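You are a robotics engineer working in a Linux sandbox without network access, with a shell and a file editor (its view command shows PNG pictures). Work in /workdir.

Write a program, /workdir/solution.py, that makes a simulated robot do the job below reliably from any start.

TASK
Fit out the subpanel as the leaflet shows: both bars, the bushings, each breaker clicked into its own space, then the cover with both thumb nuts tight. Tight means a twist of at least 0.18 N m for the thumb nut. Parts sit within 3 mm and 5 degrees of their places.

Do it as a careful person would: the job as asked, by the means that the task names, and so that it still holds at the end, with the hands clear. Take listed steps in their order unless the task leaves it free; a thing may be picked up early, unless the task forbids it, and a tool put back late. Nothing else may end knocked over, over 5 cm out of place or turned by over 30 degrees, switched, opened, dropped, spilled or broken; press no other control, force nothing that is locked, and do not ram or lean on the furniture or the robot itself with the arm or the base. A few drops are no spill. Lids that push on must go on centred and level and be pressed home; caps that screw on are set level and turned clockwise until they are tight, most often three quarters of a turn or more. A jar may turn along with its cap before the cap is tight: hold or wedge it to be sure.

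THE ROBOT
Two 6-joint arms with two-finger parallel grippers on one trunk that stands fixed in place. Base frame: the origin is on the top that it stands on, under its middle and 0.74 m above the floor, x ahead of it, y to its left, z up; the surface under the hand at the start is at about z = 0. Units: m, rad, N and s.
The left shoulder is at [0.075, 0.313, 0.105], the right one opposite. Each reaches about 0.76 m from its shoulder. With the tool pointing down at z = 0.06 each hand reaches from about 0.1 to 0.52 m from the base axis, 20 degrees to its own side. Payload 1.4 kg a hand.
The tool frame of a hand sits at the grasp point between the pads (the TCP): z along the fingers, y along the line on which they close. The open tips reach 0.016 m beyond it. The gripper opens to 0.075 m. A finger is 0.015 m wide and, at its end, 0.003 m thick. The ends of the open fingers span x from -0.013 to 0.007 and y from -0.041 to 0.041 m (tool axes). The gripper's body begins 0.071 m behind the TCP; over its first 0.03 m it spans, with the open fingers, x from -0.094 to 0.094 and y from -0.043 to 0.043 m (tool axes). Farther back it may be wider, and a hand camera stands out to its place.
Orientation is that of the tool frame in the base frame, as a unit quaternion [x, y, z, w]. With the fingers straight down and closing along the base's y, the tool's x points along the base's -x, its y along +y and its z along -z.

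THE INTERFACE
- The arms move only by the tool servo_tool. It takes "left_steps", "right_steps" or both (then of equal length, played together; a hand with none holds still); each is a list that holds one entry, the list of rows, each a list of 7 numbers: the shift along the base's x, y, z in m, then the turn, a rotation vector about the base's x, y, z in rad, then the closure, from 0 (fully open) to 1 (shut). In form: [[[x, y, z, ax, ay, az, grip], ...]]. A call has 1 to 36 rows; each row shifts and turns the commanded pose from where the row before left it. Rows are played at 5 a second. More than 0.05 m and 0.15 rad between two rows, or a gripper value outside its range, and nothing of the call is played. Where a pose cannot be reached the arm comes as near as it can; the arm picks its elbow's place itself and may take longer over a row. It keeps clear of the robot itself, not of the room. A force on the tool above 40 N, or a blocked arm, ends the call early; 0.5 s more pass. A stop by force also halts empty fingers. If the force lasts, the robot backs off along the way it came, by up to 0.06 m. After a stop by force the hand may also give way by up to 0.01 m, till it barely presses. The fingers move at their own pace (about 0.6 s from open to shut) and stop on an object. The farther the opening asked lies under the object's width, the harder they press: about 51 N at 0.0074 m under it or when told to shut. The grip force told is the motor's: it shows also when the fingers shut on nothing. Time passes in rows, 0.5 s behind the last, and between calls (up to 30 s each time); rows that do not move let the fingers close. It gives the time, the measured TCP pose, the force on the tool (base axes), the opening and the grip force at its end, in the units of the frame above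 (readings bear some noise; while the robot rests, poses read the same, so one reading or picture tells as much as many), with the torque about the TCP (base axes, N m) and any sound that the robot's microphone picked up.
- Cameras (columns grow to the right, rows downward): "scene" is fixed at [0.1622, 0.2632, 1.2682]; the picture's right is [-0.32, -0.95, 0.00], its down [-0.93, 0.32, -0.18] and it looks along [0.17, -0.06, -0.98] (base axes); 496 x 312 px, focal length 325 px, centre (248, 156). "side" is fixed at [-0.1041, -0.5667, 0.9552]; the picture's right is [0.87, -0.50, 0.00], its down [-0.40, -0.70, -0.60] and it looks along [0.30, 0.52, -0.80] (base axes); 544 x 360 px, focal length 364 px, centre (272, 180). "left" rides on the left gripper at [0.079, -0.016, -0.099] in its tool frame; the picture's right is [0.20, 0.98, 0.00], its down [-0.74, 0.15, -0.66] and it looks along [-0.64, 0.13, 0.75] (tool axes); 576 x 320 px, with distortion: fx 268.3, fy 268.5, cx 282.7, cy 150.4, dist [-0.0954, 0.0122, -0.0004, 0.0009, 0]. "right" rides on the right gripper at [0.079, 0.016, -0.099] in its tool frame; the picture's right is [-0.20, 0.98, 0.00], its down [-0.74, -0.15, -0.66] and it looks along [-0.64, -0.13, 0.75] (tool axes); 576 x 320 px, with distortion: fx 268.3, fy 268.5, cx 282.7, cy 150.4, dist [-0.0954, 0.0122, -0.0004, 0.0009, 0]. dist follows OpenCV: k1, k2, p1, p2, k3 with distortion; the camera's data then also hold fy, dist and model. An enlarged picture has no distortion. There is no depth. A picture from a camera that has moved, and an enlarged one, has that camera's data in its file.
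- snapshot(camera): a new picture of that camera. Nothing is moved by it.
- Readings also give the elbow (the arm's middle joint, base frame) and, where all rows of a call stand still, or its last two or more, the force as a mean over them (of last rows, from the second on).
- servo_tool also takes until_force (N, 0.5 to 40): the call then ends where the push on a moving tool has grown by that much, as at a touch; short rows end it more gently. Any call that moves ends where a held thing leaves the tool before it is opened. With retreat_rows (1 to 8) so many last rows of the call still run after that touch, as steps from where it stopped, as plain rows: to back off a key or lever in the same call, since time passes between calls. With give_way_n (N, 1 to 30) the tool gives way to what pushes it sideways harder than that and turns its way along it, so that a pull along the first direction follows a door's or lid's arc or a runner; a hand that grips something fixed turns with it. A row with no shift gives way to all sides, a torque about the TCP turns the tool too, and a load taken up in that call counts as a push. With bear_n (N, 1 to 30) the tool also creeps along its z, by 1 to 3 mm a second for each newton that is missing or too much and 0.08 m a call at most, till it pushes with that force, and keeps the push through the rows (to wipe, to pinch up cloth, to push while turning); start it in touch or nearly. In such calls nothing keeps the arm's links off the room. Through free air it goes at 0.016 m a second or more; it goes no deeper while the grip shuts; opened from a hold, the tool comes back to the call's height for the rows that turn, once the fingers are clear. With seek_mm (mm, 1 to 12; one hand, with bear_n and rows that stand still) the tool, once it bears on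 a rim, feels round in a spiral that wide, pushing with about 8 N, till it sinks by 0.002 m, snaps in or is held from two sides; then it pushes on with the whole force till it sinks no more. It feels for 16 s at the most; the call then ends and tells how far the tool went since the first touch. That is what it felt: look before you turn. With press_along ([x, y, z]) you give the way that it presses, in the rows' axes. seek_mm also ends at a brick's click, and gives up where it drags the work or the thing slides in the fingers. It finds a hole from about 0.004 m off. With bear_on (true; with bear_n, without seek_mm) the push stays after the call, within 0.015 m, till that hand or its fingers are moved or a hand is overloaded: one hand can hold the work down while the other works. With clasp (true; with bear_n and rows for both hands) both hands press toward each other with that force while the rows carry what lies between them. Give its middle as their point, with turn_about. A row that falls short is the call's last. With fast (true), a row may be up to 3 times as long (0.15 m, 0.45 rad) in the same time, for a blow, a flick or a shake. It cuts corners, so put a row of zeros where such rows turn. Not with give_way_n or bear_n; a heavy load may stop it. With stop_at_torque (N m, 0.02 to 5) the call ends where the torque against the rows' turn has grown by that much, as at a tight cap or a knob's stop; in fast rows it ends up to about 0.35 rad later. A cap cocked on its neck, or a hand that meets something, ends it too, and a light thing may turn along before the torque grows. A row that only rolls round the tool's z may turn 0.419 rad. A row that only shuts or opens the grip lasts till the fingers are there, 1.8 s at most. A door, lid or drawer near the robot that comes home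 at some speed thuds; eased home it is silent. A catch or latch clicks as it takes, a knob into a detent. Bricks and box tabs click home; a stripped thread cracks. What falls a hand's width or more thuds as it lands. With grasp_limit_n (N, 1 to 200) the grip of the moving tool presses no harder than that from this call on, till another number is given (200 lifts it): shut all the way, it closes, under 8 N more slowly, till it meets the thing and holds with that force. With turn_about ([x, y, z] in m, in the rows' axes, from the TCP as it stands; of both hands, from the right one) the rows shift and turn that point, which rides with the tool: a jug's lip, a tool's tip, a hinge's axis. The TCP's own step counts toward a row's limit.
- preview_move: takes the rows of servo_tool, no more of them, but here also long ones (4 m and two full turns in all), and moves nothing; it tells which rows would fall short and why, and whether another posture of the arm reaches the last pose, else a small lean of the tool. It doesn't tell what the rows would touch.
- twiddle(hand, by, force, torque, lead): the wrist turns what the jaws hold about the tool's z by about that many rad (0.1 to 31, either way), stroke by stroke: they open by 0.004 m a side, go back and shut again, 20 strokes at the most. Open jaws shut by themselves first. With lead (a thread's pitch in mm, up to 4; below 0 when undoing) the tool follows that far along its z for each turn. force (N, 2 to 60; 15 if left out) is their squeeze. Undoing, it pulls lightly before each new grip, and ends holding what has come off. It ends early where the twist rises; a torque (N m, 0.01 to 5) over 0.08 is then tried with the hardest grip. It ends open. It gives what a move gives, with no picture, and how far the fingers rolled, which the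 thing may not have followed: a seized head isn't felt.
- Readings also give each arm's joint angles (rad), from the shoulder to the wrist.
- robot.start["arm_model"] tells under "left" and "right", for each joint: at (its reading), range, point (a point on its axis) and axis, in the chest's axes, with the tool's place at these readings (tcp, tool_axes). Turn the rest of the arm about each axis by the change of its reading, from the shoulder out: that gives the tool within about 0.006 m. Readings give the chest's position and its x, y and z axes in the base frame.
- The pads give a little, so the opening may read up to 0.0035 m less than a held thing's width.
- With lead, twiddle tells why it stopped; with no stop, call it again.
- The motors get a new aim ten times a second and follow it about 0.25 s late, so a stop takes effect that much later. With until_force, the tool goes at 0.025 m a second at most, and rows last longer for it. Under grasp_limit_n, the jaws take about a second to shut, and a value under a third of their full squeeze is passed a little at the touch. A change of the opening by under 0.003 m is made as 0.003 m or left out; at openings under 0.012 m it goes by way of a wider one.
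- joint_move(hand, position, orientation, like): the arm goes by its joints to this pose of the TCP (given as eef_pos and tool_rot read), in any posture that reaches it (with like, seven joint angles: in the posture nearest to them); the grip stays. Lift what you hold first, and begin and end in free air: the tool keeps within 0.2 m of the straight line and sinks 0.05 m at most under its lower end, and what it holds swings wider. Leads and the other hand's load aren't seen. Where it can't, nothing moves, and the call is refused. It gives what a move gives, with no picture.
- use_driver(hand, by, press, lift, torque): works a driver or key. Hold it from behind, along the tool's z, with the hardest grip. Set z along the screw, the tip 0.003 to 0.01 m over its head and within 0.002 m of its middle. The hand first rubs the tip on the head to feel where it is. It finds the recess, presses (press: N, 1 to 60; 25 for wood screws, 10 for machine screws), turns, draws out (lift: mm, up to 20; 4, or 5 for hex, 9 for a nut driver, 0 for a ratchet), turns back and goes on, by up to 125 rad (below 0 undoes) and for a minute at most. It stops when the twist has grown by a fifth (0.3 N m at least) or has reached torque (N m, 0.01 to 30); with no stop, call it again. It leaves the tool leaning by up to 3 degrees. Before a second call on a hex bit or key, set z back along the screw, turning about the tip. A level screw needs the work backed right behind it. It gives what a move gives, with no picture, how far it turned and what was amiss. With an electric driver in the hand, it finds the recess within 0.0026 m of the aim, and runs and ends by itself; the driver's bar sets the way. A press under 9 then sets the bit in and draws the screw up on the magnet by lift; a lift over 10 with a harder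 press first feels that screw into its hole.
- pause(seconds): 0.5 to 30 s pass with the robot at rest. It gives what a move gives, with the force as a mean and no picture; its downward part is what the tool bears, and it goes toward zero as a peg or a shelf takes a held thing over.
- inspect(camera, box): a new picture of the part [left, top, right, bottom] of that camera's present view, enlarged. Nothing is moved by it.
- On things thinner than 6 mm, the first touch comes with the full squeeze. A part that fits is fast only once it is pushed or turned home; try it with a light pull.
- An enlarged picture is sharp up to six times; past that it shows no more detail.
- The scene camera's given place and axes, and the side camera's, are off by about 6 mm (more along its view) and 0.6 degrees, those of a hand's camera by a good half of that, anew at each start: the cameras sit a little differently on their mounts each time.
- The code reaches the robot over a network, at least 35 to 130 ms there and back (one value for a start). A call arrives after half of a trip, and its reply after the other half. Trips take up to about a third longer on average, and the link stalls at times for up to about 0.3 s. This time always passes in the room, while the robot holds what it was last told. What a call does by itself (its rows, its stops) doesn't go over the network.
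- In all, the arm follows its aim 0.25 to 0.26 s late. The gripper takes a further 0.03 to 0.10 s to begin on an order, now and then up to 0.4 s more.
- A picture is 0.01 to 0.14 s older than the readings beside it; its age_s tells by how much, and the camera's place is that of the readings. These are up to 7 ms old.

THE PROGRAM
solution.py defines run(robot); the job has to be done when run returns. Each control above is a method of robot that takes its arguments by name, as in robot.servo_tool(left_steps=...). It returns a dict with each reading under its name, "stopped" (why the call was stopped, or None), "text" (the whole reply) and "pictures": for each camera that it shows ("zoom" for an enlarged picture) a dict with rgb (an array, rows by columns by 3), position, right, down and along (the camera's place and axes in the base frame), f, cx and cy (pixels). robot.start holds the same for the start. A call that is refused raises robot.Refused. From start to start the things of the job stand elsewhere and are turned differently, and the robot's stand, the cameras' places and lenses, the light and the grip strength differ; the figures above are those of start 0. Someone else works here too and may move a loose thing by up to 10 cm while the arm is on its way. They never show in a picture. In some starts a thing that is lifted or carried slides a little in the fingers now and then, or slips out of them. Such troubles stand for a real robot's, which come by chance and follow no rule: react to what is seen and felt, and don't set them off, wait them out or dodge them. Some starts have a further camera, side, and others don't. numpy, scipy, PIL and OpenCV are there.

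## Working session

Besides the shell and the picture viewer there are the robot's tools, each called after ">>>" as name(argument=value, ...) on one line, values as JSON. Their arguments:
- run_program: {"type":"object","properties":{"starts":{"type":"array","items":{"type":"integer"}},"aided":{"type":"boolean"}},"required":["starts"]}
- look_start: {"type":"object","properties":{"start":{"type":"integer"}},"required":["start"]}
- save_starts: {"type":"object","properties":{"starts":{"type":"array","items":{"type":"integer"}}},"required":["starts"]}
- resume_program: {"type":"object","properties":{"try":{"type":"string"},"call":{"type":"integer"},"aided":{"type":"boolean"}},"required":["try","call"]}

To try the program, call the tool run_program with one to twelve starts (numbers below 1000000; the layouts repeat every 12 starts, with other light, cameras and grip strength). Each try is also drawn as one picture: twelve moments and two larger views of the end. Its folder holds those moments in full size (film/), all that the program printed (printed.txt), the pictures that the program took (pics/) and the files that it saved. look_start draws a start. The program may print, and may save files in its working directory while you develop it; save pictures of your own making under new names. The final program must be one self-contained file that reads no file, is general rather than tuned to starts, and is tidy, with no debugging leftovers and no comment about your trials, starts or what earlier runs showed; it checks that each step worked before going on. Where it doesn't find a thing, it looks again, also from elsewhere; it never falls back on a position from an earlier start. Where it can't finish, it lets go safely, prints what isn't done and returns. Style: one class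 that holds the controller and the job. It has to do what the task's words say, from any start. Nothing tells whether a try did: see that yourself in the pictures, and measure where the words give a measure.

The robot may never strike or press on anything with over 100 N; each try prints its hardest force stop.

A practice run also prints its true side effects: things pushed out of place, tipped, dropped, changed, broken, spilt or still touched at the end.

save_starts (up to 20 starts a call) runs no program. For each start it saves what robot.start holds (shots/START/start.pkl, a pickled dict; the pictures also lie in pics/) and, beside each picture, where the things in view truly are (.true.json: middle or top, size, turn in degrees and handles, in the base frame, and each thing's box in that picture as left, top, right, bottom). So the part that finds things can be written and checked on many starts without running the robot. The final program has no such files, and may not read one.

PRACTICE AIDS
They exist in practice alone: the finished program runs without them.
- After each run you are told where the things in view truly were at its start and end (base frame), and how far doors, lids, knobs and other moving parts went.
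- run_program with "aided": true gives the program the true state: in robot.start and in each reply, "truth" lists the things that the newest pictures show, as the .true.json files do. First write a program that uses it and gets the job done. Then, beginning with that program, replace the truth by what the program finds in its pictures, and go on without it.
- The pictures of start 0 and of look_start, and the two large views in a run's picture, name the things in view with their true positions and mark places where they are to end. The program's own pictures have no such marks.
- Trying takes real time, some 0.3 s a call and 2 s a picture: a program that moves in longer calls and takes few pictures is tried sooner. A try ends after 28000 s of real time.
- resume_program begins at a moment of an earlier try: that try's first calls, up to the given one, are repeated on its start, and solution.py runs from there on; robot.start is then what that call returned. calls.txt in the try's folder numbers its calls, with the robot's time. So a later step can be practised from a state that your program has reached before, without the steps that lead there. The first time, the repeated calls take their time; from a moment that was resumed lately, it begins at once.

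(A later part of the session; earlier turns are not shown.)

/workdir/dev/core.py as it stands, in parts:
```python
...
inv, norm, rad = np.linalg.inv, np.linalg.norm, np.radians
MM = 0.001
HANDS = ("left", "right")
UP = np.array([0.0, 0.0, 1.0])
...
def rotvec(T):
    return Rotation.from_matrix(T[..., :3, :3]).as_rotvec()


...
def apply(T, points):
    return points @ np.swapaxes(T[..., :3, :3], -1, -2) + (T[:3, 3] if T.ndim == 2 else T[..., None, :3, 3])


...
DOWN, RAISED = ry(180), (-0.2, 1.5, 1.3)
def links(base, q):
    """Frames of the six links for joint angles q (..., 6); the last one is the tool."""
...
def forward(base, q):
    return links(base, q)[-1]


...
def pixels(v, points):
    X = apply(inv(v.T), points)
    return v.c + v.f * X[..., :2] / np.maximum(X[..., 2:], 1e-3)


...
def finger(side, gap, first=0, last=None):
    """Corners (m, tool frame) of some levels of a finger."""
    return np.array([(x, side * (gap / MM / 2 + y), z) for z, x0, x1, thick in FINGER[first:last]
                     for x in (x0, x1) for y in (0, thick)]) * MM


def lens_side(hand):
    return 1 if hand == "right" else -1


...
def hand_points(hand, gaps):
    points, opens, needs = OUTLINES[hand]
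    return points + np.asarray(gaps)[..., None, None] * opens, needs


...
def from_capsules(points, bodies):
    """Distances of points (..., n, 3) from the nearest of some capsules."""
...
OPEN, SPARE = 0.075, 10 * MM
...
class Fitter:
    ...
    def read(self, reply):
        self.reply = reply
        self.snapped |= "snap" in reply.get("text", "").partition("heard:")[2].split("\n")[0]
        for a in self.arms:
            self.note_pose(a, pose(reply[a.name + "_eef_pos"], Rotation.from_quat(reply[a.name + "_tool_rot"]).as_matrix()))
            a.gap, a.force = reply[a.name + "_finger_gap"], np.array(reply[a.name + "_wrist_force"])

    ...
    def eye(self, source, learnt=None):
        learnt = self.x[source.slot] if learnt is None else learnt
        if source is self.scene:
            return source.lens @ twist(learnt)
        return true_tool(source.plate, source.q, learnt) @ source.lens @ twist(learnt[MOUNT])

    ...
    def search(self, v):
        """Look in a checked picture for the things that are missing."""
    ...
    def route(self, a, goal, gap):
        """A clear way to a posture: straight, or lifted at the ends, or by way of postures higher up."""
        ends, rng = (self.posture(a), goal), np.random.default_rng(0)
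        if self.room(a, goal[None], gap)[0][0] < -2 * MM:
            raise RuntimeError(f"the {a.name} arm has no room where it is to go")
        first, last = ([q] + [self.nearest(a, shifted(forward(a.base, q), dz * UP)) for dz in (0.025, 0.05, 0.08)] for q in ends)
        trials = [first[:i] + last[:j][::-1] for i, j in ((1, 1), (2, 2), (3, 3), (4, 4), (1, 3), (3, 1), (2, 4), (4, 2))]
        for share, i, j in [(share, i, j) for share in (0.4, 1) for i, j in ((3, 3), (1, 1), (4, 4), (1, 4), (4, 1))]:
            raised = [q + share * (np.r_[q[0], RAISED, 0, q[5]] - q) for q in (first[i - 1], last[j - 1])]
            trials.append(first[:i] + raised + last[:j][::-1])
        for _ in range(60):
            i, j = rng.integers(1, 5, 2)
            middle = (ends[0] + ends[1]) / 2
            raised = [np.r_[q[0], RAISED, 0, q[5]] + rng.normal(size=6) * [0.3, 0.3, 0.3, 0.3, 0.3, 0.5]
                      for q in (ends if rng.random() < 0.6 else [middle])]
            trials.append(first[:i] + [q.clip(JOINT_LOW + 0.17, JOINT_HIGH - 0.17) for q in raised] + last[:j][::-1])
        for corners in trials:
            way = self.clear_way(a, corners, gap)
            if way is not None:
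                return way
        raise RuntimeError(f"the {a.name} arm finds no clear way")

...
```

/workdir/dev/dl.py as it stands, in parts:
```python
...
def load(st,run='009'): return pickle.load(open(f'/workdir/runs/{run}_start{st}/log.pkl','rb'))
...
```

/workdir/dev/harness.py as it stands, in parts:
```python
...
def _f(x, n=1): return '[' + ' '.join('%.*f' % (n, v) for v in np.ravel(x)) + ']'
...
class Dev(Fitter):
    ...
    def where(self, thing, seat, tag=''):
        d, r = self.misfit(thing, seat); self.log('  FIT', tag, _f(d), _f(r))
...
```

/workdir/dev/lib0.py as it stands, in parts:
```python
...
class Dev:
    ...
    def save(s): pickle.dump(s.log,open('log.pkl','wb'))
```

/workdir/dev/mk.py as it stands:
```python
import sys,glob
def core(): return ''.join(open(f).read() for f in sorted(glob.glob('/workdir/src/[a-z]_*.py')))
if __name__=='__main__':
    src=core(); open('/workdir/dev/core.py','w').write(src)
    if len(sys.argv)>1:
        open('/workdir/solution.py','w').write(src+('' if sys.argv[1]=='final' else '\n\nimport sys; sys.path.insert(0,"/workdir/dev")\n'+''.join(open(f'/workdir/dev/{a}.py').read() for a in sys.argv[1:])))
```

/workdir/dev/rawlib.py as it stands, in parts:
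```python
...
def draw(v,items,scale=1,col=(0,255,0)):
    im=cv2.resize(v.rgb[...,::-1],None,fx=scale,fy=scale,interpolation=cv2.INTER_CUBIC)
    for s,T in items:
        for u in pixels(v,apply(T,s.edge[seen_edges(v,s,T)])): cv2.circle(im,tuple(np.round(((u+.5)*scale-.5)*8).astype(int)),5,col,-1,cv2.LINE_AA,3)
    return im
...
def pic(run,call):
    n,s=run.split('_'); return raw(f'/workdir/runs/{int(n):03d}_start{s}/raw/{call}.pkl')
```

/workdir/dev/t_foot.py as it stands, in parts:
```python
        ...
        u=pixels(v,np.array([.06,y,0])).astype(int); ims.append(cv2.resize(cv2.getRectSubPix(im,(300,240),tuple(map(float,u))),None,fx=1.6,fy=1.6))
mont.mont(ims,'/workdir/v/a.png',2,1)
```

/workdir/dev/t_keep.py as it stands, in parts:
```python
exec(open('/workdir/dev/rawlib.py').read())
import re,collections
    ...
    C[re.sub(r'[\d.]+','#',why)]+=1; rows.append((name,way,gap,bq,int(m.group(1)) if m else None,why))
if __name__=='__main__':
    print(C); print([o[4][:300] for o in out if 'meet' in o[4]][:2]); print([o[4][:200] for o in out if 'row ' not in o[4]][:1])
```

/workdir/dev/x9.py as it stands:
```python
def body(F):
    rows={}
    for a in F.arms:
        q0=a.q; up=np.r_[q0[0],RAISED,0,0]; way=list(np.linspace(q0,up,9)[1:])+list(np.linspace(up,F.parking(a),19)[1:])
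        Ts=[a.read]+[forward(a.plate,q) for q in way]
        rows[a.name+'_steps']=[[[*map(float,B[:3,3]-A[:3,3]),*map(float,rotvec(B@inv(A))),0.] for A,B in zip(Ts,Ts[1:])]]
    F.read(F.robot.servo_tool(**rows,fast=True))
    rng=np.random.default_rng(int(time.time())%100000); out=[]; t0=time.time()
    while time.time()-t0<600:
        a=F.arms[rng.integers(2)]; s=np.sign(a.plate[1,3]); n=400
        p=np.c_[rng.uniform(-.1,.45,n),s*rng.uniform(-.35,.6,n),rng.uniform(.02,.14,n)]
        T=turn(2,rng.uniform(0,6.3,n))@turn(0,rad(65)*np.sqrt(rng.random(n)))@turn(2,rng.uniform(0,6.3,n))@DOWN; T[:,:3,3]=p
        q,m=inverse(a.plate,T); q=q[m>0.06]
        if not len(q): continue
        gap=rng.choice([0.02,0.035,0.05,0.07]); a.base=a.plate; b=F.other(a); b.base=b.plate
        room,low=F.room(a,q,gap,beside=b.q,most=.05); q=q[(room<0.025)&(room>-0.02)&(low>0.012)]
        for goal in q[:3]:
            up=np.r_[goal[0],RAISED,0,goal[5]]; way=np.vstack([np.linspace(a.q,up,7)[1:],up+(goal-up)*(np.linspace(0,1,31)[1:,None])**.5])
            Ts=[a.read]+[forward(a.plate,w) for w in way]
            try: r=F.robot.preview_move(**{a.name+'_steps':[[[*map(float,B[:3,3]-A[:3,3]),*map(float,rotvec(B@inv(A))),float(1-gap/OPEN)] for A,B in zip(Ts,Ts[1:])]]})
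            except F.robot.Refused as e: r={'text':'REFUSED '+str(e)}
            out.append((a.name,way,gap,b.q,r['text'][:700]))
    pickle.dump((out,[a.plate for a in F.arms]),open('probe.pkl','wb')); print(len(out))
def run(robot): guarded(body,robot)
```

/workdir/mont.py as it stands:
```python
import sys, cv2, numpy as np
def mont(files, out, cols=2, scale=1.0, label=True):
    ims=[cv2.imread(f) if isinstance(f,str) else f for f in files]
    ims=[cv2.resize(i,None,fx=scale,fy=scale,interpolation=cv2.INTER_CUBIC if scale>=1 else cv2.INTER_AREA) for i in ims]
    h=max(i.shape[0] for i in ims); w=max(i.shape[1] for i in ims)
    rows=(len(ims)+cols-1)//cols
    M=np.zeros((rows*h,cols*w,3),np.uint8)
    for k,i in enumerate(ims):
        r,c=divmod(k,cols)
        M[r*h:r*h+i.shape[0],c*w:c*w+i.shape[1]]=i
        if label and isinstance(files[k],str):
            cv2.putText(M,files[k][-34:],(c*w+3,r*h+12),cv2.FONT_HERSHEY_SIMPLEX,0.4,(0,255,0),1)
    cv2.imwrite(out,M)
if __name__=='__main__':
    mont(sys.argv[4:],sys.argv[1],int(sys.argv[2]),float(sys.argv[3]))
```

```bash
cd /workdir/dev; python3 - <<'E'
s=open('x9.py').read()
i=s.index("        for goal in q[:3]:"); j=s.index("    pickle.dump((out")
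s=s[:i]+'''        def probe(way):
            import re
            Ts=[a.read]+[forward(a.plate,w) for w in way]
            r=F.robot.preview_move(**{a.name+'_steps':[[[*map(float,B[:3,3]-A[:3,3]),*map(float,rotvec(B@inv(A))),float(1-gap/OPEN)] for A,B in zip(Ts,Ts[1:])]]})
            m=re.search(r'row (\\d+): ([^;)]*)',r['text']); return (int(m.group(1))-1,m.group(2)) if m else (None,'ok')
        for goal in q[:3]:
            up=np.r_[goal[0],-0.1,1.2,1.2,0,goal[5]]; swing=np.linspace(a.q,up,11)[1:]; down=np.linspace(up,goal,27)[1:]
            k,why=probe(np.vstack([swing,down]))
            if k is None: out.append((a.name,goal,None,gap,b.q,why))
            elif k>11:
                g,h=down[k-11],down[k-10]; fine=np.linspace(g,h+(h-g)*.2,13)[1:]
                k,why=probe(np.vstack([swing,np.linspace(up,g,15)[1:],fine]))
                if k is not None and k>=24: out.append((a.name,np.vstack([g,fine])[k-24],fine[k-24],gap,b.q,why))
'''+s[j:]
s=s.replace("(room<0.025)&(room>-0.02)","(room<0.02)&(room>-0.03)").replace("<600","<900").replace("int(time.time())%100000","int(abs(F.reply['right_eef_pos'][0])*1e4)")
open('x9.py','w').write(s)
E
python3 mk.py harness x9
```

```text
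(no output)
```

>>> run_program(starts=[122,120])

```text
start 122: the program ran to its end; ended at 259 s after 4714 calls; force stops 0; side effects: none; picture: runs/031_start122/film.png
truly, at the start (base frame, m): neutral bar middle [0.574, -0.076, 0.008], turned 90.0 degrees; ground bar middle [0.454, -0.141, 0.008], turned 82.0 degrees; cable bushing middle [0.433, -0.017, 0.013], turned 13.0 degrees; cable bushing middle [0.461, 0.051, 0.013], turned 51.0 degrees; cable bushing middle [0.411, -0.304, 0.013], turned 63.0 degrees; subpanel cover middle [0.285, 0.045, 0.023], turned -90.0 degrees; orange double breaker middle [0.44, -0.727, 0.025], turned 85.0 degrees; yellow breaker middle [0.254, -0.728, 0.012], turned -168.0 degrees; white breaker middle [0.156, -0.631, 0.012], turned -7.0 degrees; blue breaker middle [0.088, -0.795, 0.012], turned 29.0 degrees; yellow breaker middle [0.421, -0.581, 0.012], turned 178.0 degrees; yellow breaker middle [0.417, -0.447, 0.012], turned 137.0 degrees; white breaker middle [0.316, -0.561, 0.012], turned -104.0 degrees; thumb nut middle [0.202, -0.523, 0.008], turned 73.0 degrees; thumb nut middle [0.311, -0.484, 0.008], turned -76.0 degrees
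truly, at the end (base frame, m): neutral bar middle [0.574, -0.076, 0.008], turned 90.0 degrees; ground bar middle [0.454, -0.141, 0.008], turned 82.0 degrees; cable bushing middle [0.433, -0.017, 0.013], turned 13.0 degrees; cable bushing middle [0.461, 0.051, 0.013], turned 51.0 degrees; cable bushing middle [0.411, -0.304, 0.013], turned 63.0 degrees; subpanel cover middle [0.285, 0.045, 0.023], turned -90.0 degrees; orange double breaker middle [0.44, -0.727, 0.025], turned 85.0 degrees; yellow breaker middle [0.254, -0.728, 0.012], turned -168.0 degrees; white breaker middle [0.156, -0.631, 0.012], turned -7.0 degrees; blue breaker middle [0.088, -0.795, 0.012], turned 29.0 degrees; yellow breaker middle [0.421, -0.581, 0.012], turned 178.0 degrees; yellow breaker middle [0.417, -0.447, 0.012], turned 137.0 degrees; white breaker middle [0.316, -0.561, 0.012], turned -104.0 degrees; thumb nut middle [0.202, -0.523, 0.008], turned 73.0 degrees; thumb nut middle [0.311, -0.484, 0.008], turned -76.0 degrees
2143

start 120: the program ran to its end; ended at 296 s after 4574 calls; force stops 0; side effects: none; picture: runs/031_start120/film.png
truly, at the start (base frame, m): neutral bar middle [0.49, 0.297, 0.008], turned -96.0 degrees; ground bar middle [0.596, 0.421, 0.008], turned -112.0 degrees; cable bushing middle [0.636, 0.502, 0.013], turned 3.0 degrees; cable bushing middle [0.408, 0.335, 0.013], turned 31.0 degrees; cable bushing middle [0.435, 0.181, 0.013], turned -93.0 degrees; subpanel cover middle [0.355, 0.546, 0.021], turned -97.0 degrees; orange double breaker middle [0.419, -0.171, 0.025], turned -139.0 degrees; yellow breaker middle [0.207, -0.182, 0.012], turned 104.0 degrees; white breaker middle [0.496, 0.021, 0.012], turned 27.0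 degrees; blue breaker middle [0.128, 0.049, 0.012], turned -124.0 degrees; yellow breaker middle [0.274, -0.424, 0.012], turned 107.0 degrees; yellow breaker middle [0.427, 0.043, 0.012], turned 178.0 degrees; white breaker middle [0.51, -0.285, 0.012], turned -170.0 degrees; thumb nut middle [0.098, -0.182, 0.008], turned 163.0 degrees; thumb nut middle [0.502, -0.064, 0.008], turned 101.0 degrees; cable staple carton middle [0.67, -0.35, 0.035], turned -99.0 degrees
truly, at the end (base frame, m): neutral bar middle [0.49, 0.297, 0.008], turned -96.0 degrees; ground bar middle [0.596, 0.421, 0.008], turned -112.0 degrees; cable bushing middle [0.636, 0.502, 0.013], turned 3.0 degrees; cable bushing middle [0.408, 0.335, 0.013], turned 31.0 degrees; cable bushing middle [0.435, 0.181, 0.013], turned -93.0 degrees; subpanel cover middle [0.355, 0.546, 0.021], turned -97.0 degrees; orange double breaker middle [0.419, -0.171, 0.025], turned -139.0 degrees; yellow breaker middle [0.207, -0.182, 0.012], turned 104.0 degrees; white breaker middle [0.496, 0.021, 0.012], turned 27.0 degrees; blue breaker middle [0.128, 0.049, 0.012], turned -124.0 degrees; yellow breaker middle [0.274, -0.424, 0.012], turned 107.0 degrees; yellow breaker middle [0.427, 0.043, 0.012], turned 178.0 degrees; white breaker middle [0.51, -0.285, 0.012], turned -170.0 degrees; thumb nut middle [0.098, -0.182, 0.008], turned 163.0 degrees; thumb nut middle [0.502, -0.064, 0.008], turned 101.0 degrees
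2145
```

```bash
cd /workdir/dev; cat > t_keep2.py <<'E'
exec(open('/workdir/dev/rawlib.py').read())
import collections
D=[]
for s in (120,122):
    out,plates=pickle.load(open(f'/workdir/runs/031_start{s}/probe.pkl','rb'))
    for name,g,h,gap,bq,why in out:
        n=HANDS.index(name); D.append((plates[n],plates[1-n],g if h is None else (g+h)/2,bq,gap,lens_side(name),0 if h is None else 1 if 'body' in why else 2 if 'other' in why else 3))
PA,PB,Q,BQ,GAP,SIDE,Y=[np.array(x) for x in zip(*D)]
fr=links(PA,Q); th=links(PB,BQ); at=[f[:,:3,3] for f in fr]; bt=[f[:,:3,3] for f in th]; N=len(Y)
if __name__=='__main__':
    print(collections.Counter(Y),PA[0,:3,3],PA[-1,:3,3])
    im=np.full((1000,1300,3),255,np.uint8)
    # where the nearest static features lie in the tool frame at the boundary
    c=lambda p:np.tile(p,(N,1))
    sta=dict(base=(at[0],at[0]+.105*UP),upper=(at[1],at[2]),pole=(c([-.02,0,0]),c([-.2,0,.6])),obase=(bt[0],bt[0]+.105*UP),oupper=(bt[1],bt[2]))
    cols=dict(base=(0,0,255),upper=(0,160,0),pole=(255,0,0),obase=(255,0,255),oupper=(0,160,200))
    best=np.full(N,9.); pt=np.zeros((N,3)); kk=np.zeros(N,int)
    for k,(s,(a,b)) in enumerate(sta.items()):
        P=a[:,None]+np.linspace(0,1,40)[:,None]*(b-a)[:,None]; L=apply(inv(fr[6]),P)
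        d=np.min([from_capsules(L,[(np.array(u)*MM,np.array(w)*MM,r*MM)]) for u,w,r in(((0,0,10),(-44,0,-60),5),((-44,0,-60),(-44,0,-170),35),((84,0,-107),(0,0,-110),20))],0)
        j=d.argmin(1); m=d.min(1)<best; best[m]=d.min(1)[m]; pt[m]=L[np.arange(N),j][m]; kk[m]=k
    for p,k,y,sd in zip(pt*1e3,kk,Y,SIDE):
        if y:
            col=list(cols.values())[k]
            if abs(p[1])<45: cv2.circle(im,(int(330+1.6*p[0]),int(600+1.6*p[2])),2,col,-1)
            if abs(p[0]+20)<45: cv2.circle(im,(int(980+1.6*p[1]*sd),int(600+1.6*p[2])),2,col,-1)
    for p in hand_points('right',.04)[0]*1e3: cv2.circle(im,(int(330+1.6*p[0]),int(600+1.6*p[2])),1,(0,0,0),-1); cv2.circle(im,(int(980+1.6*p[1]),int(600+1.6*p[2])),1,(0,0,0),-1)
    cv2.imwrite('/workdir/v/a.png',im[150:850])
E
python3 t_keep2.py
```

```text
Counter({np.int64(0): 2049, np.int64(1): 1912, np.int64(2): 327}) [ 0.0601 -0.3001  0.    ] [0.06   0.3001 0.    ]
```

View /workdir/v/a.png

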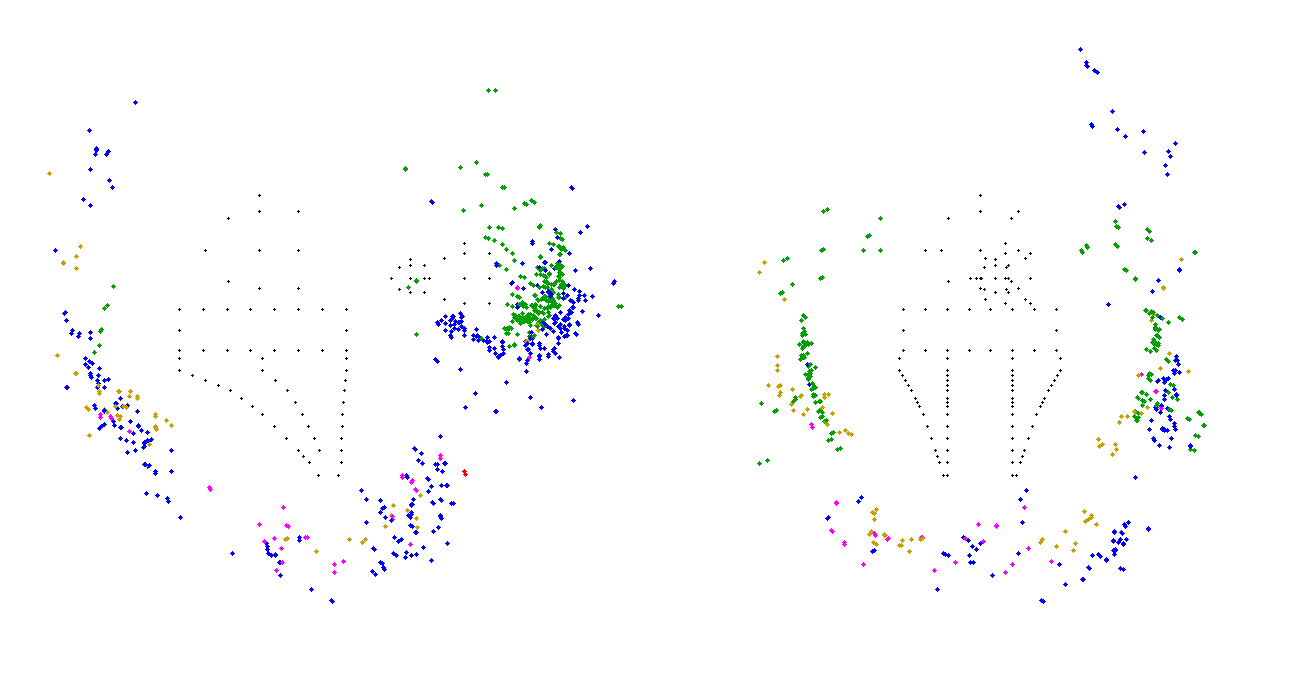

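```bash
cd /workdir/dev; cat > t_keep3.py <<'E'
__name__='x'
exec(open('/workdir/dev/t_keep2.py').read())
from scipy.optimize import least_squares
# moving: frame, a, b, radius, mode (0 plain, 1 mirrored+gap, 2 mirrored, 3 lens side)
M=[(6,(0,3,14),(0,20,-55),5,1),(6,(-5,3,12),(-85,15,-55),5,1),(6,(-85,40,-75),(5,40,-75),14,2),(6,(-44,0,-90),(-44,0,-166),35,0),(6,(84,16,-107),(84,0,-95),18,3),(3,(0,0,0),(0,0,74),35,0),(2,(-55,0,45),(0,0,252),32,0)]
S=[(-1,(0,0,0),(0,0,50),50),(0,(20,-15,105),(20,15,105),50),(1,(0,0,40),(0,0,264),40),(-2,(-20,0,0),(-20,0,30),70),(-2,(-20,0,0),(-200,0,600),50),(2,(0,0,0),(-55,0,45),50)]
x0=np.array([[*m[1],*m[2],m[3]] for m in M]+[[*s[1],*s[2],s[3]] for s in S],float)
def segseg(p,q,a,b):
    u,v,w=q-p,b-a,p-a; A,B,C,Dd,E=[np.einsum('...i,...i',x,y) for x,y in((u,u),(u,v),(v,v),(u,w),(v,w))]; A=A+1e-12; C=C+1e-12
    s=((B*E-C*Dd)/(A*C-B*B+1e-14)).clip(0,1); t=((B*s+E)/C).clip(0,1); s=((B*t-Dd)/A).clip(0,1)
    return norm(w+s[...,None]*u-t[...,None]*v,axis=-1)
def tf(T,p): return np.einsum('nij,nj->ni',T[:,:3,:3],np.broadcast_to(p,(len(T),3)))+T[:,:3,3]
I=np.tile(np.eye(4),(N,1,1))
def mov(i,x):
    f,mode=M[i][0],M[i][4]; o=[]
    for sg in ((1,-1) if mode in(1,2) else (1,)):
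        e=[]
        for p in (x[:3],x[3:6]):
            p=np.tile(p*MM,(N,1)); p[:,1]=(p[:,1]+GAP/2*(mode==1))*sg*(SIDE if mode==3 else 1); e.append(tf(fr[f],p))
        o.append((*e,x[6]*MM))
    return o
def sta(j,x):
    f=S[j][0]; Ts=[I] if f==-2 else [PA,PB] if f==-1 else [fr[f],th[f]] if f<2 else [th[f]]
    return [(tf(T,x[:3]*MM),tf(T,x[3:6]*MM),x[6]*MM,f>-2 and f<2 and n==0) for n,T in enumerate(Ts)]
def pair(i,m,s): return np.min([segseg(p,q,a,b)-r-R+(own and M[i][0]<6) for p,q,r in m for a,b,R,own in s],0)
def table(x):
    ms=[mov(i,x[i]) for i in range(len(M))]; ss=[sta(j,x[len(M)+j]) for j in range(len(S))]
    return np.array([[pair(i,m,s) for s in ss] for i,m in enumerate(ms)]),ms,ss
def res(T): d=T.min((0,1))*1e3; return np.where(Y>0,d,np.minimum(d,0))
x=x0.copy()
for it in range(40):
    T,ms,ss=table(x); r=res(T); J=np.zeros((N,x.size))
    for k in range(len(x)):
        for c in range(7):
            y=x[k].copy(); y[c]+=.05; T2=T.copy()
            if k<len(M): m=mov(k,y); T2[k]=[pair(k,m,s) for s in ss]
            else: s=sta(k-len(M),y); T2[:,k-len(M)]=[pair(i,m,s) for i,m in enumerate(ms)]
            J[:,7*k+c]=(res(T2)-r)/.05
    w=1/(1+(r/max(2,12*.85**it))**2); H=J.T@(J*w[:,None]); x-=np.linalg.solve(H+np.eye(x.size)*(.02+1.5*.9**it),J.T@(w*r)+.02*(x-x0).ravel()).reshape(x.shape)
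    if it%13==0: print(it,_f(np.percentile(r[Y>0],[1,5,25,50,75,95,99])),(r[Y==0]<-3).sum())
act=T.reshape(-1,N).argmin(0)
for k,row in enumerate(x): print((M+S)[k][0],_f(row,0),((act//len(S)==k) if k<len(M) else (act%len(S)==k-len(M)))[Y>0].sum())
print(collections.Counter((int(a//len(S)),int(a%len(S)),int(y)) for a,y in zip(act[r>6],Y[r>6])).most_common(8))
np.save('/tmp/caps.npy',x)
E
time python3 t_keep3.py
```

```text
0 [-36.9 -18.6 -5.1 4.2 12.8 26.2 42.0] 387
13 [-11.2 -5.3 -1.6 0.4 2.6 15.9 30.9] 25
26 [-11.6 -5.1 -1.5 0.3 2.2 16.0 30.4] 21
39 [-11.6 -5.1 -1.5 0.3 2.2 16.1 30.9] 20
6 [3 20 16 5 20 -55 -2] 418
6 [-19 3 11 -97 29 -50 -10] 66
6 [-84 51 -63 -1 51 -59 9] 823
6 [-63 9 -78 -32 1 -162 28] 73
6 [84 18 -115 79 16 -109 11] 697
3 [20 -1 12 -56 1 77 36] 154
2 [-49 11 45 -7 -8 253 30] 8
-1 [-4 -3 -2 -8 -11 19 72] 53
0 [7 -6 107 20 0 103 52] 506
1 [12 -2 10 -14 1 259 40] 633
-2 [13 13 15 -9 -1 73 47] 203
-2 [31 0 17 -178 -3 607 22] 771
2 [-6 -24 18 -25 38 29 63] 73
[((2, 1, 1), 55), ((2, 2, 1), 30), ((4, 2, 1), 24), ((0, 3, 1), 15), ((3, 1, 1), 14), ((0, 1, 1), 13), ((0, 4, 1), 13), ((0, 0, 1), 10)]
real	0m25.898s
user	0m29.264s
sys	0m0.103s
```

```bash
cd /workdir/dev; python3 - <<'E'
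s=open('t_keep3.py').read()
s=s.replace("(2,(0,0,0),(-55,0,45),50)]","(2,(0,0,0),(-55,0,45),50),(1,(0,25,0),(0,25,70),35),(1,(0,-25,0),(0,-25,70),35),(0,(0,0,50),(0,0,80),45),(-2,(-20,0,100),(-20,0,250),25)]")
s=s.replace("M=[(6,(0,3,14),(0,20,-55),5,1)","M=[(6,(0,15,14),(0,20,-55),3,1),(6,(-44,30,-60),(-44,30,-120),15,2)")
s=s.replace("range(40)","range(60)").replace("max(2,12*.85**it)","max(4,15*.9**it)").replace("it%13==0","it%29==0")
open('t_keep3.py','w').write(s)
E
cat >> t_keep3.py <<'E'
for i in np.argsort(-r)[:60:4]: print('%.0f'%r[i],act[i]//len(S),act[i]%len(S),Y[i],_f(Q[i],2),'%.0f'%(GAP[i]*1e3),_f(at[6][i]*1e3,0))
E
time python3 t_keep3.py
```

```text
0 [-37.6 -26.8 -12.2 -2.9 6.8 20.7 39.1] 483
29 [-10.6 -5.0 -1.6 0.2 2.3 10.7 25.1] 26
58 [-10.8 -4.8 -1.5 0.1 1.9 8.3 22.7] 20
6 [3 21 15 6 20 -54 -2] 401
6 [-47 29 -56 -44 18 -115 17] 17
6 [5 5 20 -98 29 -52 -10] 112
6 [-84 51 -62 -2 52 -57 9] 805
6 [-71 6 -84 -27 -4 -164 25] 41
6 [83 18 -112 69 12 -120 12] 700
3 [18 1 4 -58 1 76 37] 140
2 [-52 25 49 -9 -17 263 32] 23
-1 [-5 -6 -9 4 -91 36 31] 98
0 [13 -9 98 21 0 103 50] 448
1 [6 -3 41 -13 2 263 38] 299
-2 [14 15 17 -6 -2 72 45] 189
-2 [27 1 21 -179 -3 608 22] 606
2 [-5 -25 19 -21 35 29 63] 71
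1 [12 3 8 -4 15 85 38] 114
1 [11 -0 32 -4 -13 66 42] 192
0 [-39 -3 34 26 17 50 37] 46
-2 [10 -7 105 -39 3 244 12] 176
[((3, 1, 1), 35), ((0, 0, 1), 13), ((0, 3, 1), 11), ((3, 7, 1), 9), ((3, 8, 1), 8), ((0, 4, 1), 8), ((5, 1, 1), 7), ((0, 8, 1), 6)]
43 1 1 1 [2.35 -0.63 2.79 0.62 0.58 -1.96] 20 [20 518 58]
32 3 1 1 [1.58 -0.33 2.32 1.25 -0.19 -1.48] 70 [70 -147 66]
30 3 6 1 [0.89 -0.09 2.27 1.33 -0.32 -1.35] 35 [135 -189 52]
30 3 1 1 [1.45 -0.43 2.60 1.01 -0.74 1.31] 20 [-68 444 88]
26 3 1 1 [1.16 -0.88 2.76 0.79 -0.49 1.85] 20 [21 -98 84]
24 3 8 1 [1.16 -0.89 2.77 0.79 -0.50 1.84] 20 [20 -99 81]
22 3 1 1 [1.22 -0.62 2.61 0.94 -0.31 1.14] 35 [26 -136 54]
21 0 3 1 [-1.36 0.64 1.47 1.18 0.86 -0.04] 20 [9 -67 68]
20 0 3 1 [-1.36 0.65 1.48 1.18 0.87 -0.04] 20 [8 -66 66]
19 3 8 1 [-1.49 0.54 1.84 0.00 0.70 -1.75] 35 [-39 -201 74]
18 0 0 1 [-1.43 -0.23 2.33 1.37 -0.48 -1.89] 20 [119 172 58]
17 3 1 1 [0.77 -0.59 2.66 0.93 -0.31 1.60] 70 [102 -129 44]
17 6 2 1 [-1.44 0.71 1.29 0.48 -0.64 -0.92] 20 [204 -243 60]
16 3 1 1 [0.83 -0.37 2.54 1.05 -0.59 0.59] 35 [50 -145 66]
16 0 3 1 [1.52 -1.03 2.81 0.64 -0.17 1.94] 20 [2 -88 84]
real	1m14.283s
user	1m18.442s
sys	0m0.153s
```

```bash
cd /workdir/dev; python3 - <<'E'
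s=open('t_keep3.py').read()
i=s.index("M=[("); j=s.index("x0=np.array")
s=s[:i]+'''GAP=GAP*0+.075
M=[(6,(0,3,14),(0,20,-55),5,1),(6,(-5,3,12),(-85,15,-55),5,1),(6,(-85,45,-65),(0,45,-65),12,2),(6,(-44,0,-90),(-44,0,-166),30,0),(6,(84,16,-110),(70,12,-120),12,3),(3,(0,0,0),(0,0,74),35,0),(2,(-55,0,45),(0,0,252),32,0)]
S=[(-1,(0,0,0),(0,0,50),50),(0,(20,-15,105),(20,15,105),50),(1,(0,0,40),(0,0,264),40),(-2,(-20,0,0),(-20,0,30),70),(-2,(20,0,0),(-180,0,600),25),(2,(0,0,0),(-55,0,45),50)]
'''+s[j:]
s=s.replace("[:60:4]","[:40:5]")
open('t_keep3.py','w').write(s)
E
time python3 t_keep3.py
```

```text
0 [-13.2 -8.6 -2.5 1.8 6.6 21.4 35.1] 159
29 [-6.5 -4.0 -1.3 0.2 1.8 9.9 22.7] 30
58 [-6.6 -4.2 -1.4 0.1 1.6 5.3 9.1] 33
6 [1 0 14 3 22 -65 -5] 684
6 [-8 -2 -3 -87 19 -61 -1] 373
6 [-78 46 -64 -8 46 -65 9] 326
6 [-52 14 -94 -42 -5 -177 19] 19
6 [83 18 -112 77 15 -116 8] 685
3 [20 -0 9 -56 0 76 33] 145
2 [-38 20 47 -20 -13 252 27] 7
-1 [-3 -85 21 6 82 22 51] 234
0 [8 -2 113 19 -0 103 57] 494
1 [9 -3 17 -13 2 256 45] 485
-2 [20 11 18 -2 -2 74 47] 190
-2 [33 1 5 -177 -3 601 28] 765
2 [-8 -29 12 -22 38 21 61] 71
[((0, 0, 1), 18), ((4, 2, 1), 13), ((2, 4, 1), 7), ((2, 0, 1), 6), ((0, 3, 1), 6), ((0, 2, 2), 6), ((1, 0, 1), 6), ((4, 1, 1), 4)]
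20 0 3 1 [-1.36 0.64 1.47 1.18 0.86 -0.04] 75 [9 -67 68]
16 0 1 1 [2.19 0.06 2.26 1.40 -0.23 -1.32] 75 [-1 394 45]
12 0 2 2 [1.65 0.42 1.39 0.73 0.27 1.87] 75 [24 229 151]
11 0 0 1 [-1.52 -0.13 2.26 1.29 -0.03 1.13] 75 [113 160 63]
9 2 3 1 [-1.60 0.13 2.51 -0.59 -0.10 -1.63] 75 [19 -142 72]
9 1 1 1 [-1.61 -0.49 2.42 1.28 -0.05 1.56] 75 [107 170 71]
9 4 2 1 [-0.24 -1.20 2.43 1.22 -0.14 -0.63] 75 [167 -330 129]
8 0 1 2 [-1.38 0.36 1.78 0.12 0.30 -1.61] 75 [70 -231 132]
real	0m35.883s
user	0m41.155s
sys	0m0.177s
```

```bash
cd /workdir/dev; cat > /tmp/t.py <<'E'
__name__='x'
exec(open('/workdir/dev/t_keep2.py').read())
def shield(hand,gap,p):
    g=gap/2/MM; s=lens_side(hand)
    bars=[((1,k*g,14),(2,k*(g+22),-62),p[0]) for k in(-1,1)]+[((-6,k*g,2),(-87,k*(g+19),-61),p[1]) for k in(-1,1)]+[((-80,46*k,-65),(-6,46*k,-65),p[2]) for k in(-1,1)]+[((83,18*s,-112),(-44,0,-112),p[3]),((-44,0,-90),(-44,0,-177),p[4])]
    return np.vstack([np.linspace(a,b,4) for a,b,r in bars])*MM,np.repeat([r for a,b,r in bars],4)*MM
def caps(plate,fr,p,other):
    A=lambda T,*x:apply(T,np.array([x])*MM)[...,0,:]
    c=[(A(plate,0,-p[5],20),A(plate,0,p[5],20),p[6]*MM),(A(fr[0],8,0,110),A(fr[0],20,0,104),p[7]*MM),(A(fr[1],p[8],0,17),A(fr[1],p[9],0,256),p[10]*MM)]
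    return c+[(A(fr[2],0,-p[17],10),A(fr[2],-20,p[17],20),p[11]*MM)]*other
def dist(p,PA,PB,Q,BQ,hand,gap):
    fr=links(PA,Q); th=links(PB,BQ); pts,r=shield(hand,gap,p); pts=apply(fr[6],pts)
    pole=[(np.array([p[12],0,18])*MM,np.array([0,0,74])*MM,p[13]*MM),(np.array([p[14],0,0])*MM,np.array([-177,0,600])*MM,p[15]*MM)]
    d=(from_capsules(pts,caps(PA,fr,p,0))-r).min(1)
    arm=np.concatenate([apply(fr[3],np.linspace((20,0,9),(-56,0,76),3)*MM),apply(fr[2],np.linspace((-30,0,100),(0,0,252),4)*MM)],1)
    return np.minimum(d,(from_capsules(np.concatenate([pts,arm],1),pole+caps(PB,th,p,1))-np.r_[r,[p[16]*MM]*3,[.028]*4]).min(1))*1e3
p0=np.array([-4,0,9,8,20,84,51,57,9,-13,45,60,20,47,33,28,33,30.])
def res(p):
    d=np.zeros(N)
    for h in HANDS: m=SIDE==lens_side(h); d[m]=dist(p,PA[m],PB[m],Q[m],BQ[m],h,.075)
    return np.where(Y>0,d,np.minimum(d,0))
p=least_squares(res,p0,loss='soft_l1',f_scale=3,diff_step=None).x; r=res(p); print(_f(p,0),_f(np.percentile(r[Y>0],[1,5,25,50,75,95,99])))
L=[x for x in PA if x[1,3]>0][0]; R=[x for x in PA if x[1,3]<0][0]; bq=np.r_[-1.9,RAISED,0,0][None]
for q,g in(([-1.687,0.130,2.128,1.188,-0.760,1.061],.0395),([-1.450,0.634,1.028,1.080,0.182,0.338],.0178)): print([dist(p,L,R,np.array([q]),bq,'left',x) for x in(g,.075)])
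E
python3 /tmp/t.py
```

```text
[-3 -0 10 8 21 82 52 55 10 -13 44 60 22 44 35 26 34 34] [-12.6 -5.1 -1.6 0.2 1.8 5.7 10.2]
[array([-13.6688]), array([-13.6688])]
[array([4.683]), array([4.683])]
```

```bash
cd /workdir/runs; grep -h "CAL" 028*/log.txt | cut -c12-170; awk '/STEP fitting the ground bar/{f=1} f' 028_start111/log.txt | grep -v "PIC\| T True\| T None" | head -48 | tail -38 | cut -c1-150
```

```text
CAL left [0.02 0.96 -0.58 4.56 0.67 0.98 0.04 0.09 0.35 0.62] [19.5 -0.2 -6.6][0.1 -1.6 0.0] [0.3 0.7 -10.4][-0.1 -0.1 0.1]
CAL right [-0.15 -0.15 -0.21 2.31 -0.52 -0.19 0.04 0.09 0.43 0.67] [8.9 -4.8 -1.6][-0.4 -0.3 -0.0] [0.2 1.1 2.7][-0.1 -0.5 -0.3]
CAL scene [-3.4 -2.1 -4.7][0.2 -0.1 -0.4] box [294.7 148.0 0.1][-0.0 -0.1 -0.2]
CAL left [0.60 0.34 -0.13 0.57 0.70 1.52 0.03 0.10 0.30 0.47] [6.3 -1.1 -1.2][0.2 -1.0 0.0] [-3.1 0.3 3.2][0.1 -0.2 0.2]
CAL right [-0.50 0.58 -0.71 -2.08 -2.70 1.27 0.04 0.06 0.42 0.72] [-5.2 -5.2 -1.1][-0.2 -1.1 -0.0] [1.8 5.6 1.1][-0.3 -0.2 -0.1]
CAL scene [-5.6 -1.9 -4.5][-0.3 0.5 -0.1] box [296.2 150.2 0.1][-0.0 -0.0 0.4]
CAL left [0.31 0.31 -0.43 4.31 -0.36 1.11 0.04 0.15 0.47 1.23] [18.2 -2.2 -2.2][0.0 -1.0 0.0] [0.2 -0.9 8.3][-0.2 -0.4 0.3]
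CAL right [0.28 0.27 0.00 0.04 0.00 -4.74 0.03 0.10 0.41 0.62] [3.8 0.1 -0.3][-0.1 -0.9 0.0] [0.1 2.7 1.9][-0.2 0.3 -0.1]
CAL scene [4.1 -4.3 -7.2][-0.2 -0.4 0.2] box [293.8 150.1 0.2][0.0 -0.1 0.2]
CAL left [0.74 0.44 -0.33 -1.93 2.66 -0.43 0.04 0.13 0.33 0.53] [-6.3 2.6 2.3][0.3 -1.0 0.0] [-2.4 4.7 1.9][0.0 -0.1 -0.0]
CAL right [-0.10 0.09 -0.43 2.50 -0.58 -0.79 0.04 0.09 0.42 0.73] [10.2 -4.4 -3.2][-0.4 -0.6 -0.0] [-0.4 0.8 1.2][-0.3 0.1 -0.2]
CAL scene [-2.6 -8.0 -5.3][-0.8 -0.2 0.3] box [294.6 -302.8 0.2][-0.1 -0.1 0.1]
CAL left [-0.20 0.01 -0.58 -0.76 -0.18 -0.57 0.06 0.12 0.33 0.48] [-0.8 -4.1 -2.8][0.2 -1.1 -0.0] [-2.4 0.1 5.4][-0.1 0.2 -0.0]
CAL right [-0.05 0.53 -0.13 3.22 1.44 1.63 0.03 0.10 0.40 0.76] [14.9 -0.9 -3.3][-0.1 -1.2 -0.0] [-1.5 0.8 -6.0][0.1 -0.0 0.1]
CAL scene [0.4 -3.2 -12.1][-0.3 -0.3 -0.3] box [293.8 -304.7 0.1][-0.0 -0.0 -0.1]
CAL left [0.45 0.21 0.00 3.40 1.43 -0.63 0.05 0.07 0.42 0.60] [18.1 3.0 -3.8][0.0 -0.9 0.0] [0.0 -1.1 0.6][-0.0 0.4 0.3]
CAL right [-0.58 -0.02 0.04 -0.77 -1.93 -0.44 0.05 0.11 0.20 0.60] [2.0 -0.9 -0.3][-0.4 -1.1 -0.0] [2.6 -1.4 -0.2][-0.1 0.1 -0.0]
CAL scene [-3.0 -0.6 1.9][-0.6 0.2 -0.1] box [297.3 352.1 0.2][-0.0 -0.1 -0.1]
 154   199   mv l 2 [533.1 533.4 48.1] miss [-0.4 0.0 -1.4][0.1 -0.0 -0.3] F [-3 -3 -1] gap 14.4    
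 155   199   obs grba H True n205 m0.49 s2 [-1.7 1.2 1.3][0.8 0.4 -0.2]  true-err [0 2 1] tilt 87
 155   199   in hand vs grasp [0.2 -0.1 -0.9][0.1 0.4 0.2]
 156   204   mv l 20 [242.4 99.6 80.4] miss [-1.2 0.4 0.6][0.2 0.6 0.2] F [-0 -1 -0] gap 14.4    
 157   204   obs grba H True n207 m0.54 s1 [-0.2 1.0 0.4][0.7 -0.2 -0.1]  true-err [-0 2 1] tilt 90
 158   206   mv l 2 [242.1 100.1 62.0] miss [-1.6 1.0 0.3][0.1 0.1 0.1] F [-1 -0 -0] gap 14.4  {'until_force': 20}  
 159   206   mv l 1 [244.2 100.2 57.2] miss [0.5 1.1 -1.0][0.1 -0.2 0.1] F [0 -0 -0] gap 14.4    
 160   207   mv l 1 [243.4 98.9 57.2] miss [-0.4 -0.2 -0.9][-0.0 -0.2 -0.2] F [-0 0 -1] gap 14.4    
 160   207   FIT lined [-0.3 -0.2 12.5] [-0.0 -0.2 -0.2]
 161   207   obs grba H True n207 m0.58 s1 [-0.2 1.1 0.4][0.4 0.2 0.3]  true-err [-1 2 1] tilt 89
 162   208   mv l 1 [244.8 98.8 57.9] miss [1.2 -0.0 0.7][0.1 -0.2 0.0] F [0 0 -2] gap 14.4    
 163   209   mv l 1 [244.0 99.1 57.2] miss [0.4 0.3 -0.0][0.1 -0.2 0.0] F [2 -1 -0] gap 14.4    
 164   210   mv l 5 [243.3 99.0 55.6] miss [-0.3 0.3 12.1][-0.1 -0.0 0.1] F [-0 0 -0] gap 14.4  {'until_force': 8} stopped in row 3 (left hand): the f
 165   211   mv l 5 [243.3 98.8 55.5] miss [-0.2 0.1 12.0][-0.2 0.0 -0.0] F [-2 2 1] gap 14.4  {'until_force': 10} stopped in row 3 (left hand): the f
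 166   211   obs grba H True n205 m0.57 s1 [-0.2 0.8 0.3][0.8 0.3 0.4]  true-err [-0 2 1] tilt 90
 167   213   mv l 1 [244.1 99.6 56.3] miss [0.5 0.3 -1.6][-0.2 0.1 0.2] F [-0 0 -2] gap 14.4    
 168   213   mv l 1 [243.4 99.0 57.3] miss [-0.3 -0.3 -0.6][-0.0 0.0 -0.0] F [1 -0 -2] gap 14.4    
 169   213   obs grba H True n204 m0.59 s1 [-0.2 1.1 0.4][0.6 0.3 0.4]  true-err [-0 1 1] tilt 90
 170   214   mv l 1 [243.5 100.5 58.1] miss [-0.1 1.4 0.4][0.2 0.1 0.1] F [1 -1 -1] gap 14.4    
 171   215   mv l 1 [243.3 100.1 57.7] miss [-0.4 1.0 0.0][0.2 0.1 0.1] F [-1 1 -1] gap 14.4    
 172   216   mv l 1 [243.7 99.7 58.0] miss [0.1 0.6 0.3][-0.0 0.0 -0.2] F [-2 0 -3] gap 14.4    
 173   217   mv l 1 [243.7 99.5 58.2] miss [0.1 0.4 0.5][-0.0 0.0 -0.2] F [-1 1 -2] gap 14.4    
 174   218   mv l 5 [242.8 98.9 56.1] miss [-0.8 -0.1 12.3][-0.3 -0.1 -0.4] F [0 0 4] gap 14.4  {'until_force': 8} stopped in row 3 (left hand): the f
 175   219   mv l 5 [242.7 98.7 55.7] miss [-0.9 -0.3 12.0][-0.4 -0.3 -0.3] F [-1 0 2] gap 14.4  {'until_force': 10} stopped in row 3 (left hand): the
 176   220   mv l 1 [243.5 97.6 57.0] miss [-0.3 -1.6 -0.8][-0.3 -0.0 -0.1] F [-2 2 -2] gap 14.4    
 177   221   mv l 1 [243.7 99.4 57.5] miss [0.1 0.3 -0.5][0.0 0.2 0.2] F [-2 2 -1] gap 14.4    
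 178   221   obs grba H True n202 m0.58 s2 [-0.2 1.3 0.4][1.2 0.4 0.3]  true-err [-1 2 1] tilt 90
 179   222   mv l 1 [245.0 100.6 58.1] miss [0.2 1.6 0.4][0.4 0.0 0.1] F [-2 1 -2] gap 14.4    
 180   223   mv l 1 [244.2 99.7 56.8] miss [-0.7 0.6 -0.7][0.3 -0.2 -0.1] F [1 -0 -1] gap 14.4    
 181   223   mv l 1 [245.8 99.4 57.5] miss [1.0 0.4 0.0][-0.0 -0.2 0.2] F [-1 -0 -2] gap 14.4    
 182   224   mv l 1 [245.4 99.0 57.7] miss [0.5 -0.1 0.2][0.1 -0.2 -0.1] F [1 -0 -2] gap 14.4    
 183   225   mv l 5 [245.6 99.1 55.6] miss [0.9 0.2 11.9][-0.2 0.1 0.1] F [-2 1 1] gap 14.4  {'until_force': 8} stopped in row 3 (left hand): the forc
 184   226   mv l 4 [245.2 98.1 55.5] miss [0.4 -0.8 11.8][-0.2 0.2 0.1] F [-1 1 1] gap 14.4  {'until_force': 10} stopped in row 2 (left hand): the fo
 185   227   mv l 1 [243.1 98.3 56.6] miss [-0.6 -0.8 -1.2][-0.2 0.1 -0.3] F [-1 0 -2] gap 14.4    
 186   228   mv l 1 [243.8 98.9 57.6] miss [0.1 -0.0 -0.2][-0.2 0.1 -0.1] F [-1 0 -2] gap 14.4    
 187   228   obs grba H True n202 m0.57 s2 [-0.1 1.1 0.2][1.2 0.3 0.4]  true-err [0 2 2] tilt 90
 188   229   mv l 1 [242.2 100.0 57.6] miss [-0.2 1.1 0.2][0.1 0.1 0.0] F [2 -1 -1] gap 14.4    
 189   230   mv l 1 [242.2 99.9 57.6] miss [-0.2 1.0 0.1][0.2 0.1 -0.1] F [1 -0 -1] gap 14.4    
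```

```bash
cd /workdir; cat > /tmp/t.py <<'E'
exec(open('/workdir/dev/rawlib.py').read())
v=pic('28_111',166); d=v.d; print(v.rgb.shape,v.f)
im=draw(v,[(k.shape,T) for k,T,w,_ in d.things if w=='hand' or k.name=='box'],2)
raw2=cv2.resize(v.rgb[...,::-1],None,fx=2,fy=2,interpolation=cv2.INTER_CUBIC)
for s in(-1,1):
    for u in pixels(v,apply(d.tool,finger(s,d.gap))): cv2.circle(im,tuple(np.round(u*2+.5).astype(int)),2,(0,0,255),-1)
cv2.imwrite('/workdir/v/a.png',np.vstack([im[:,100:-100],raw2[200:,100:-100]]))
E
python3 /tmp/t.py
```

```text
(320, 576, 3) 228.3
```

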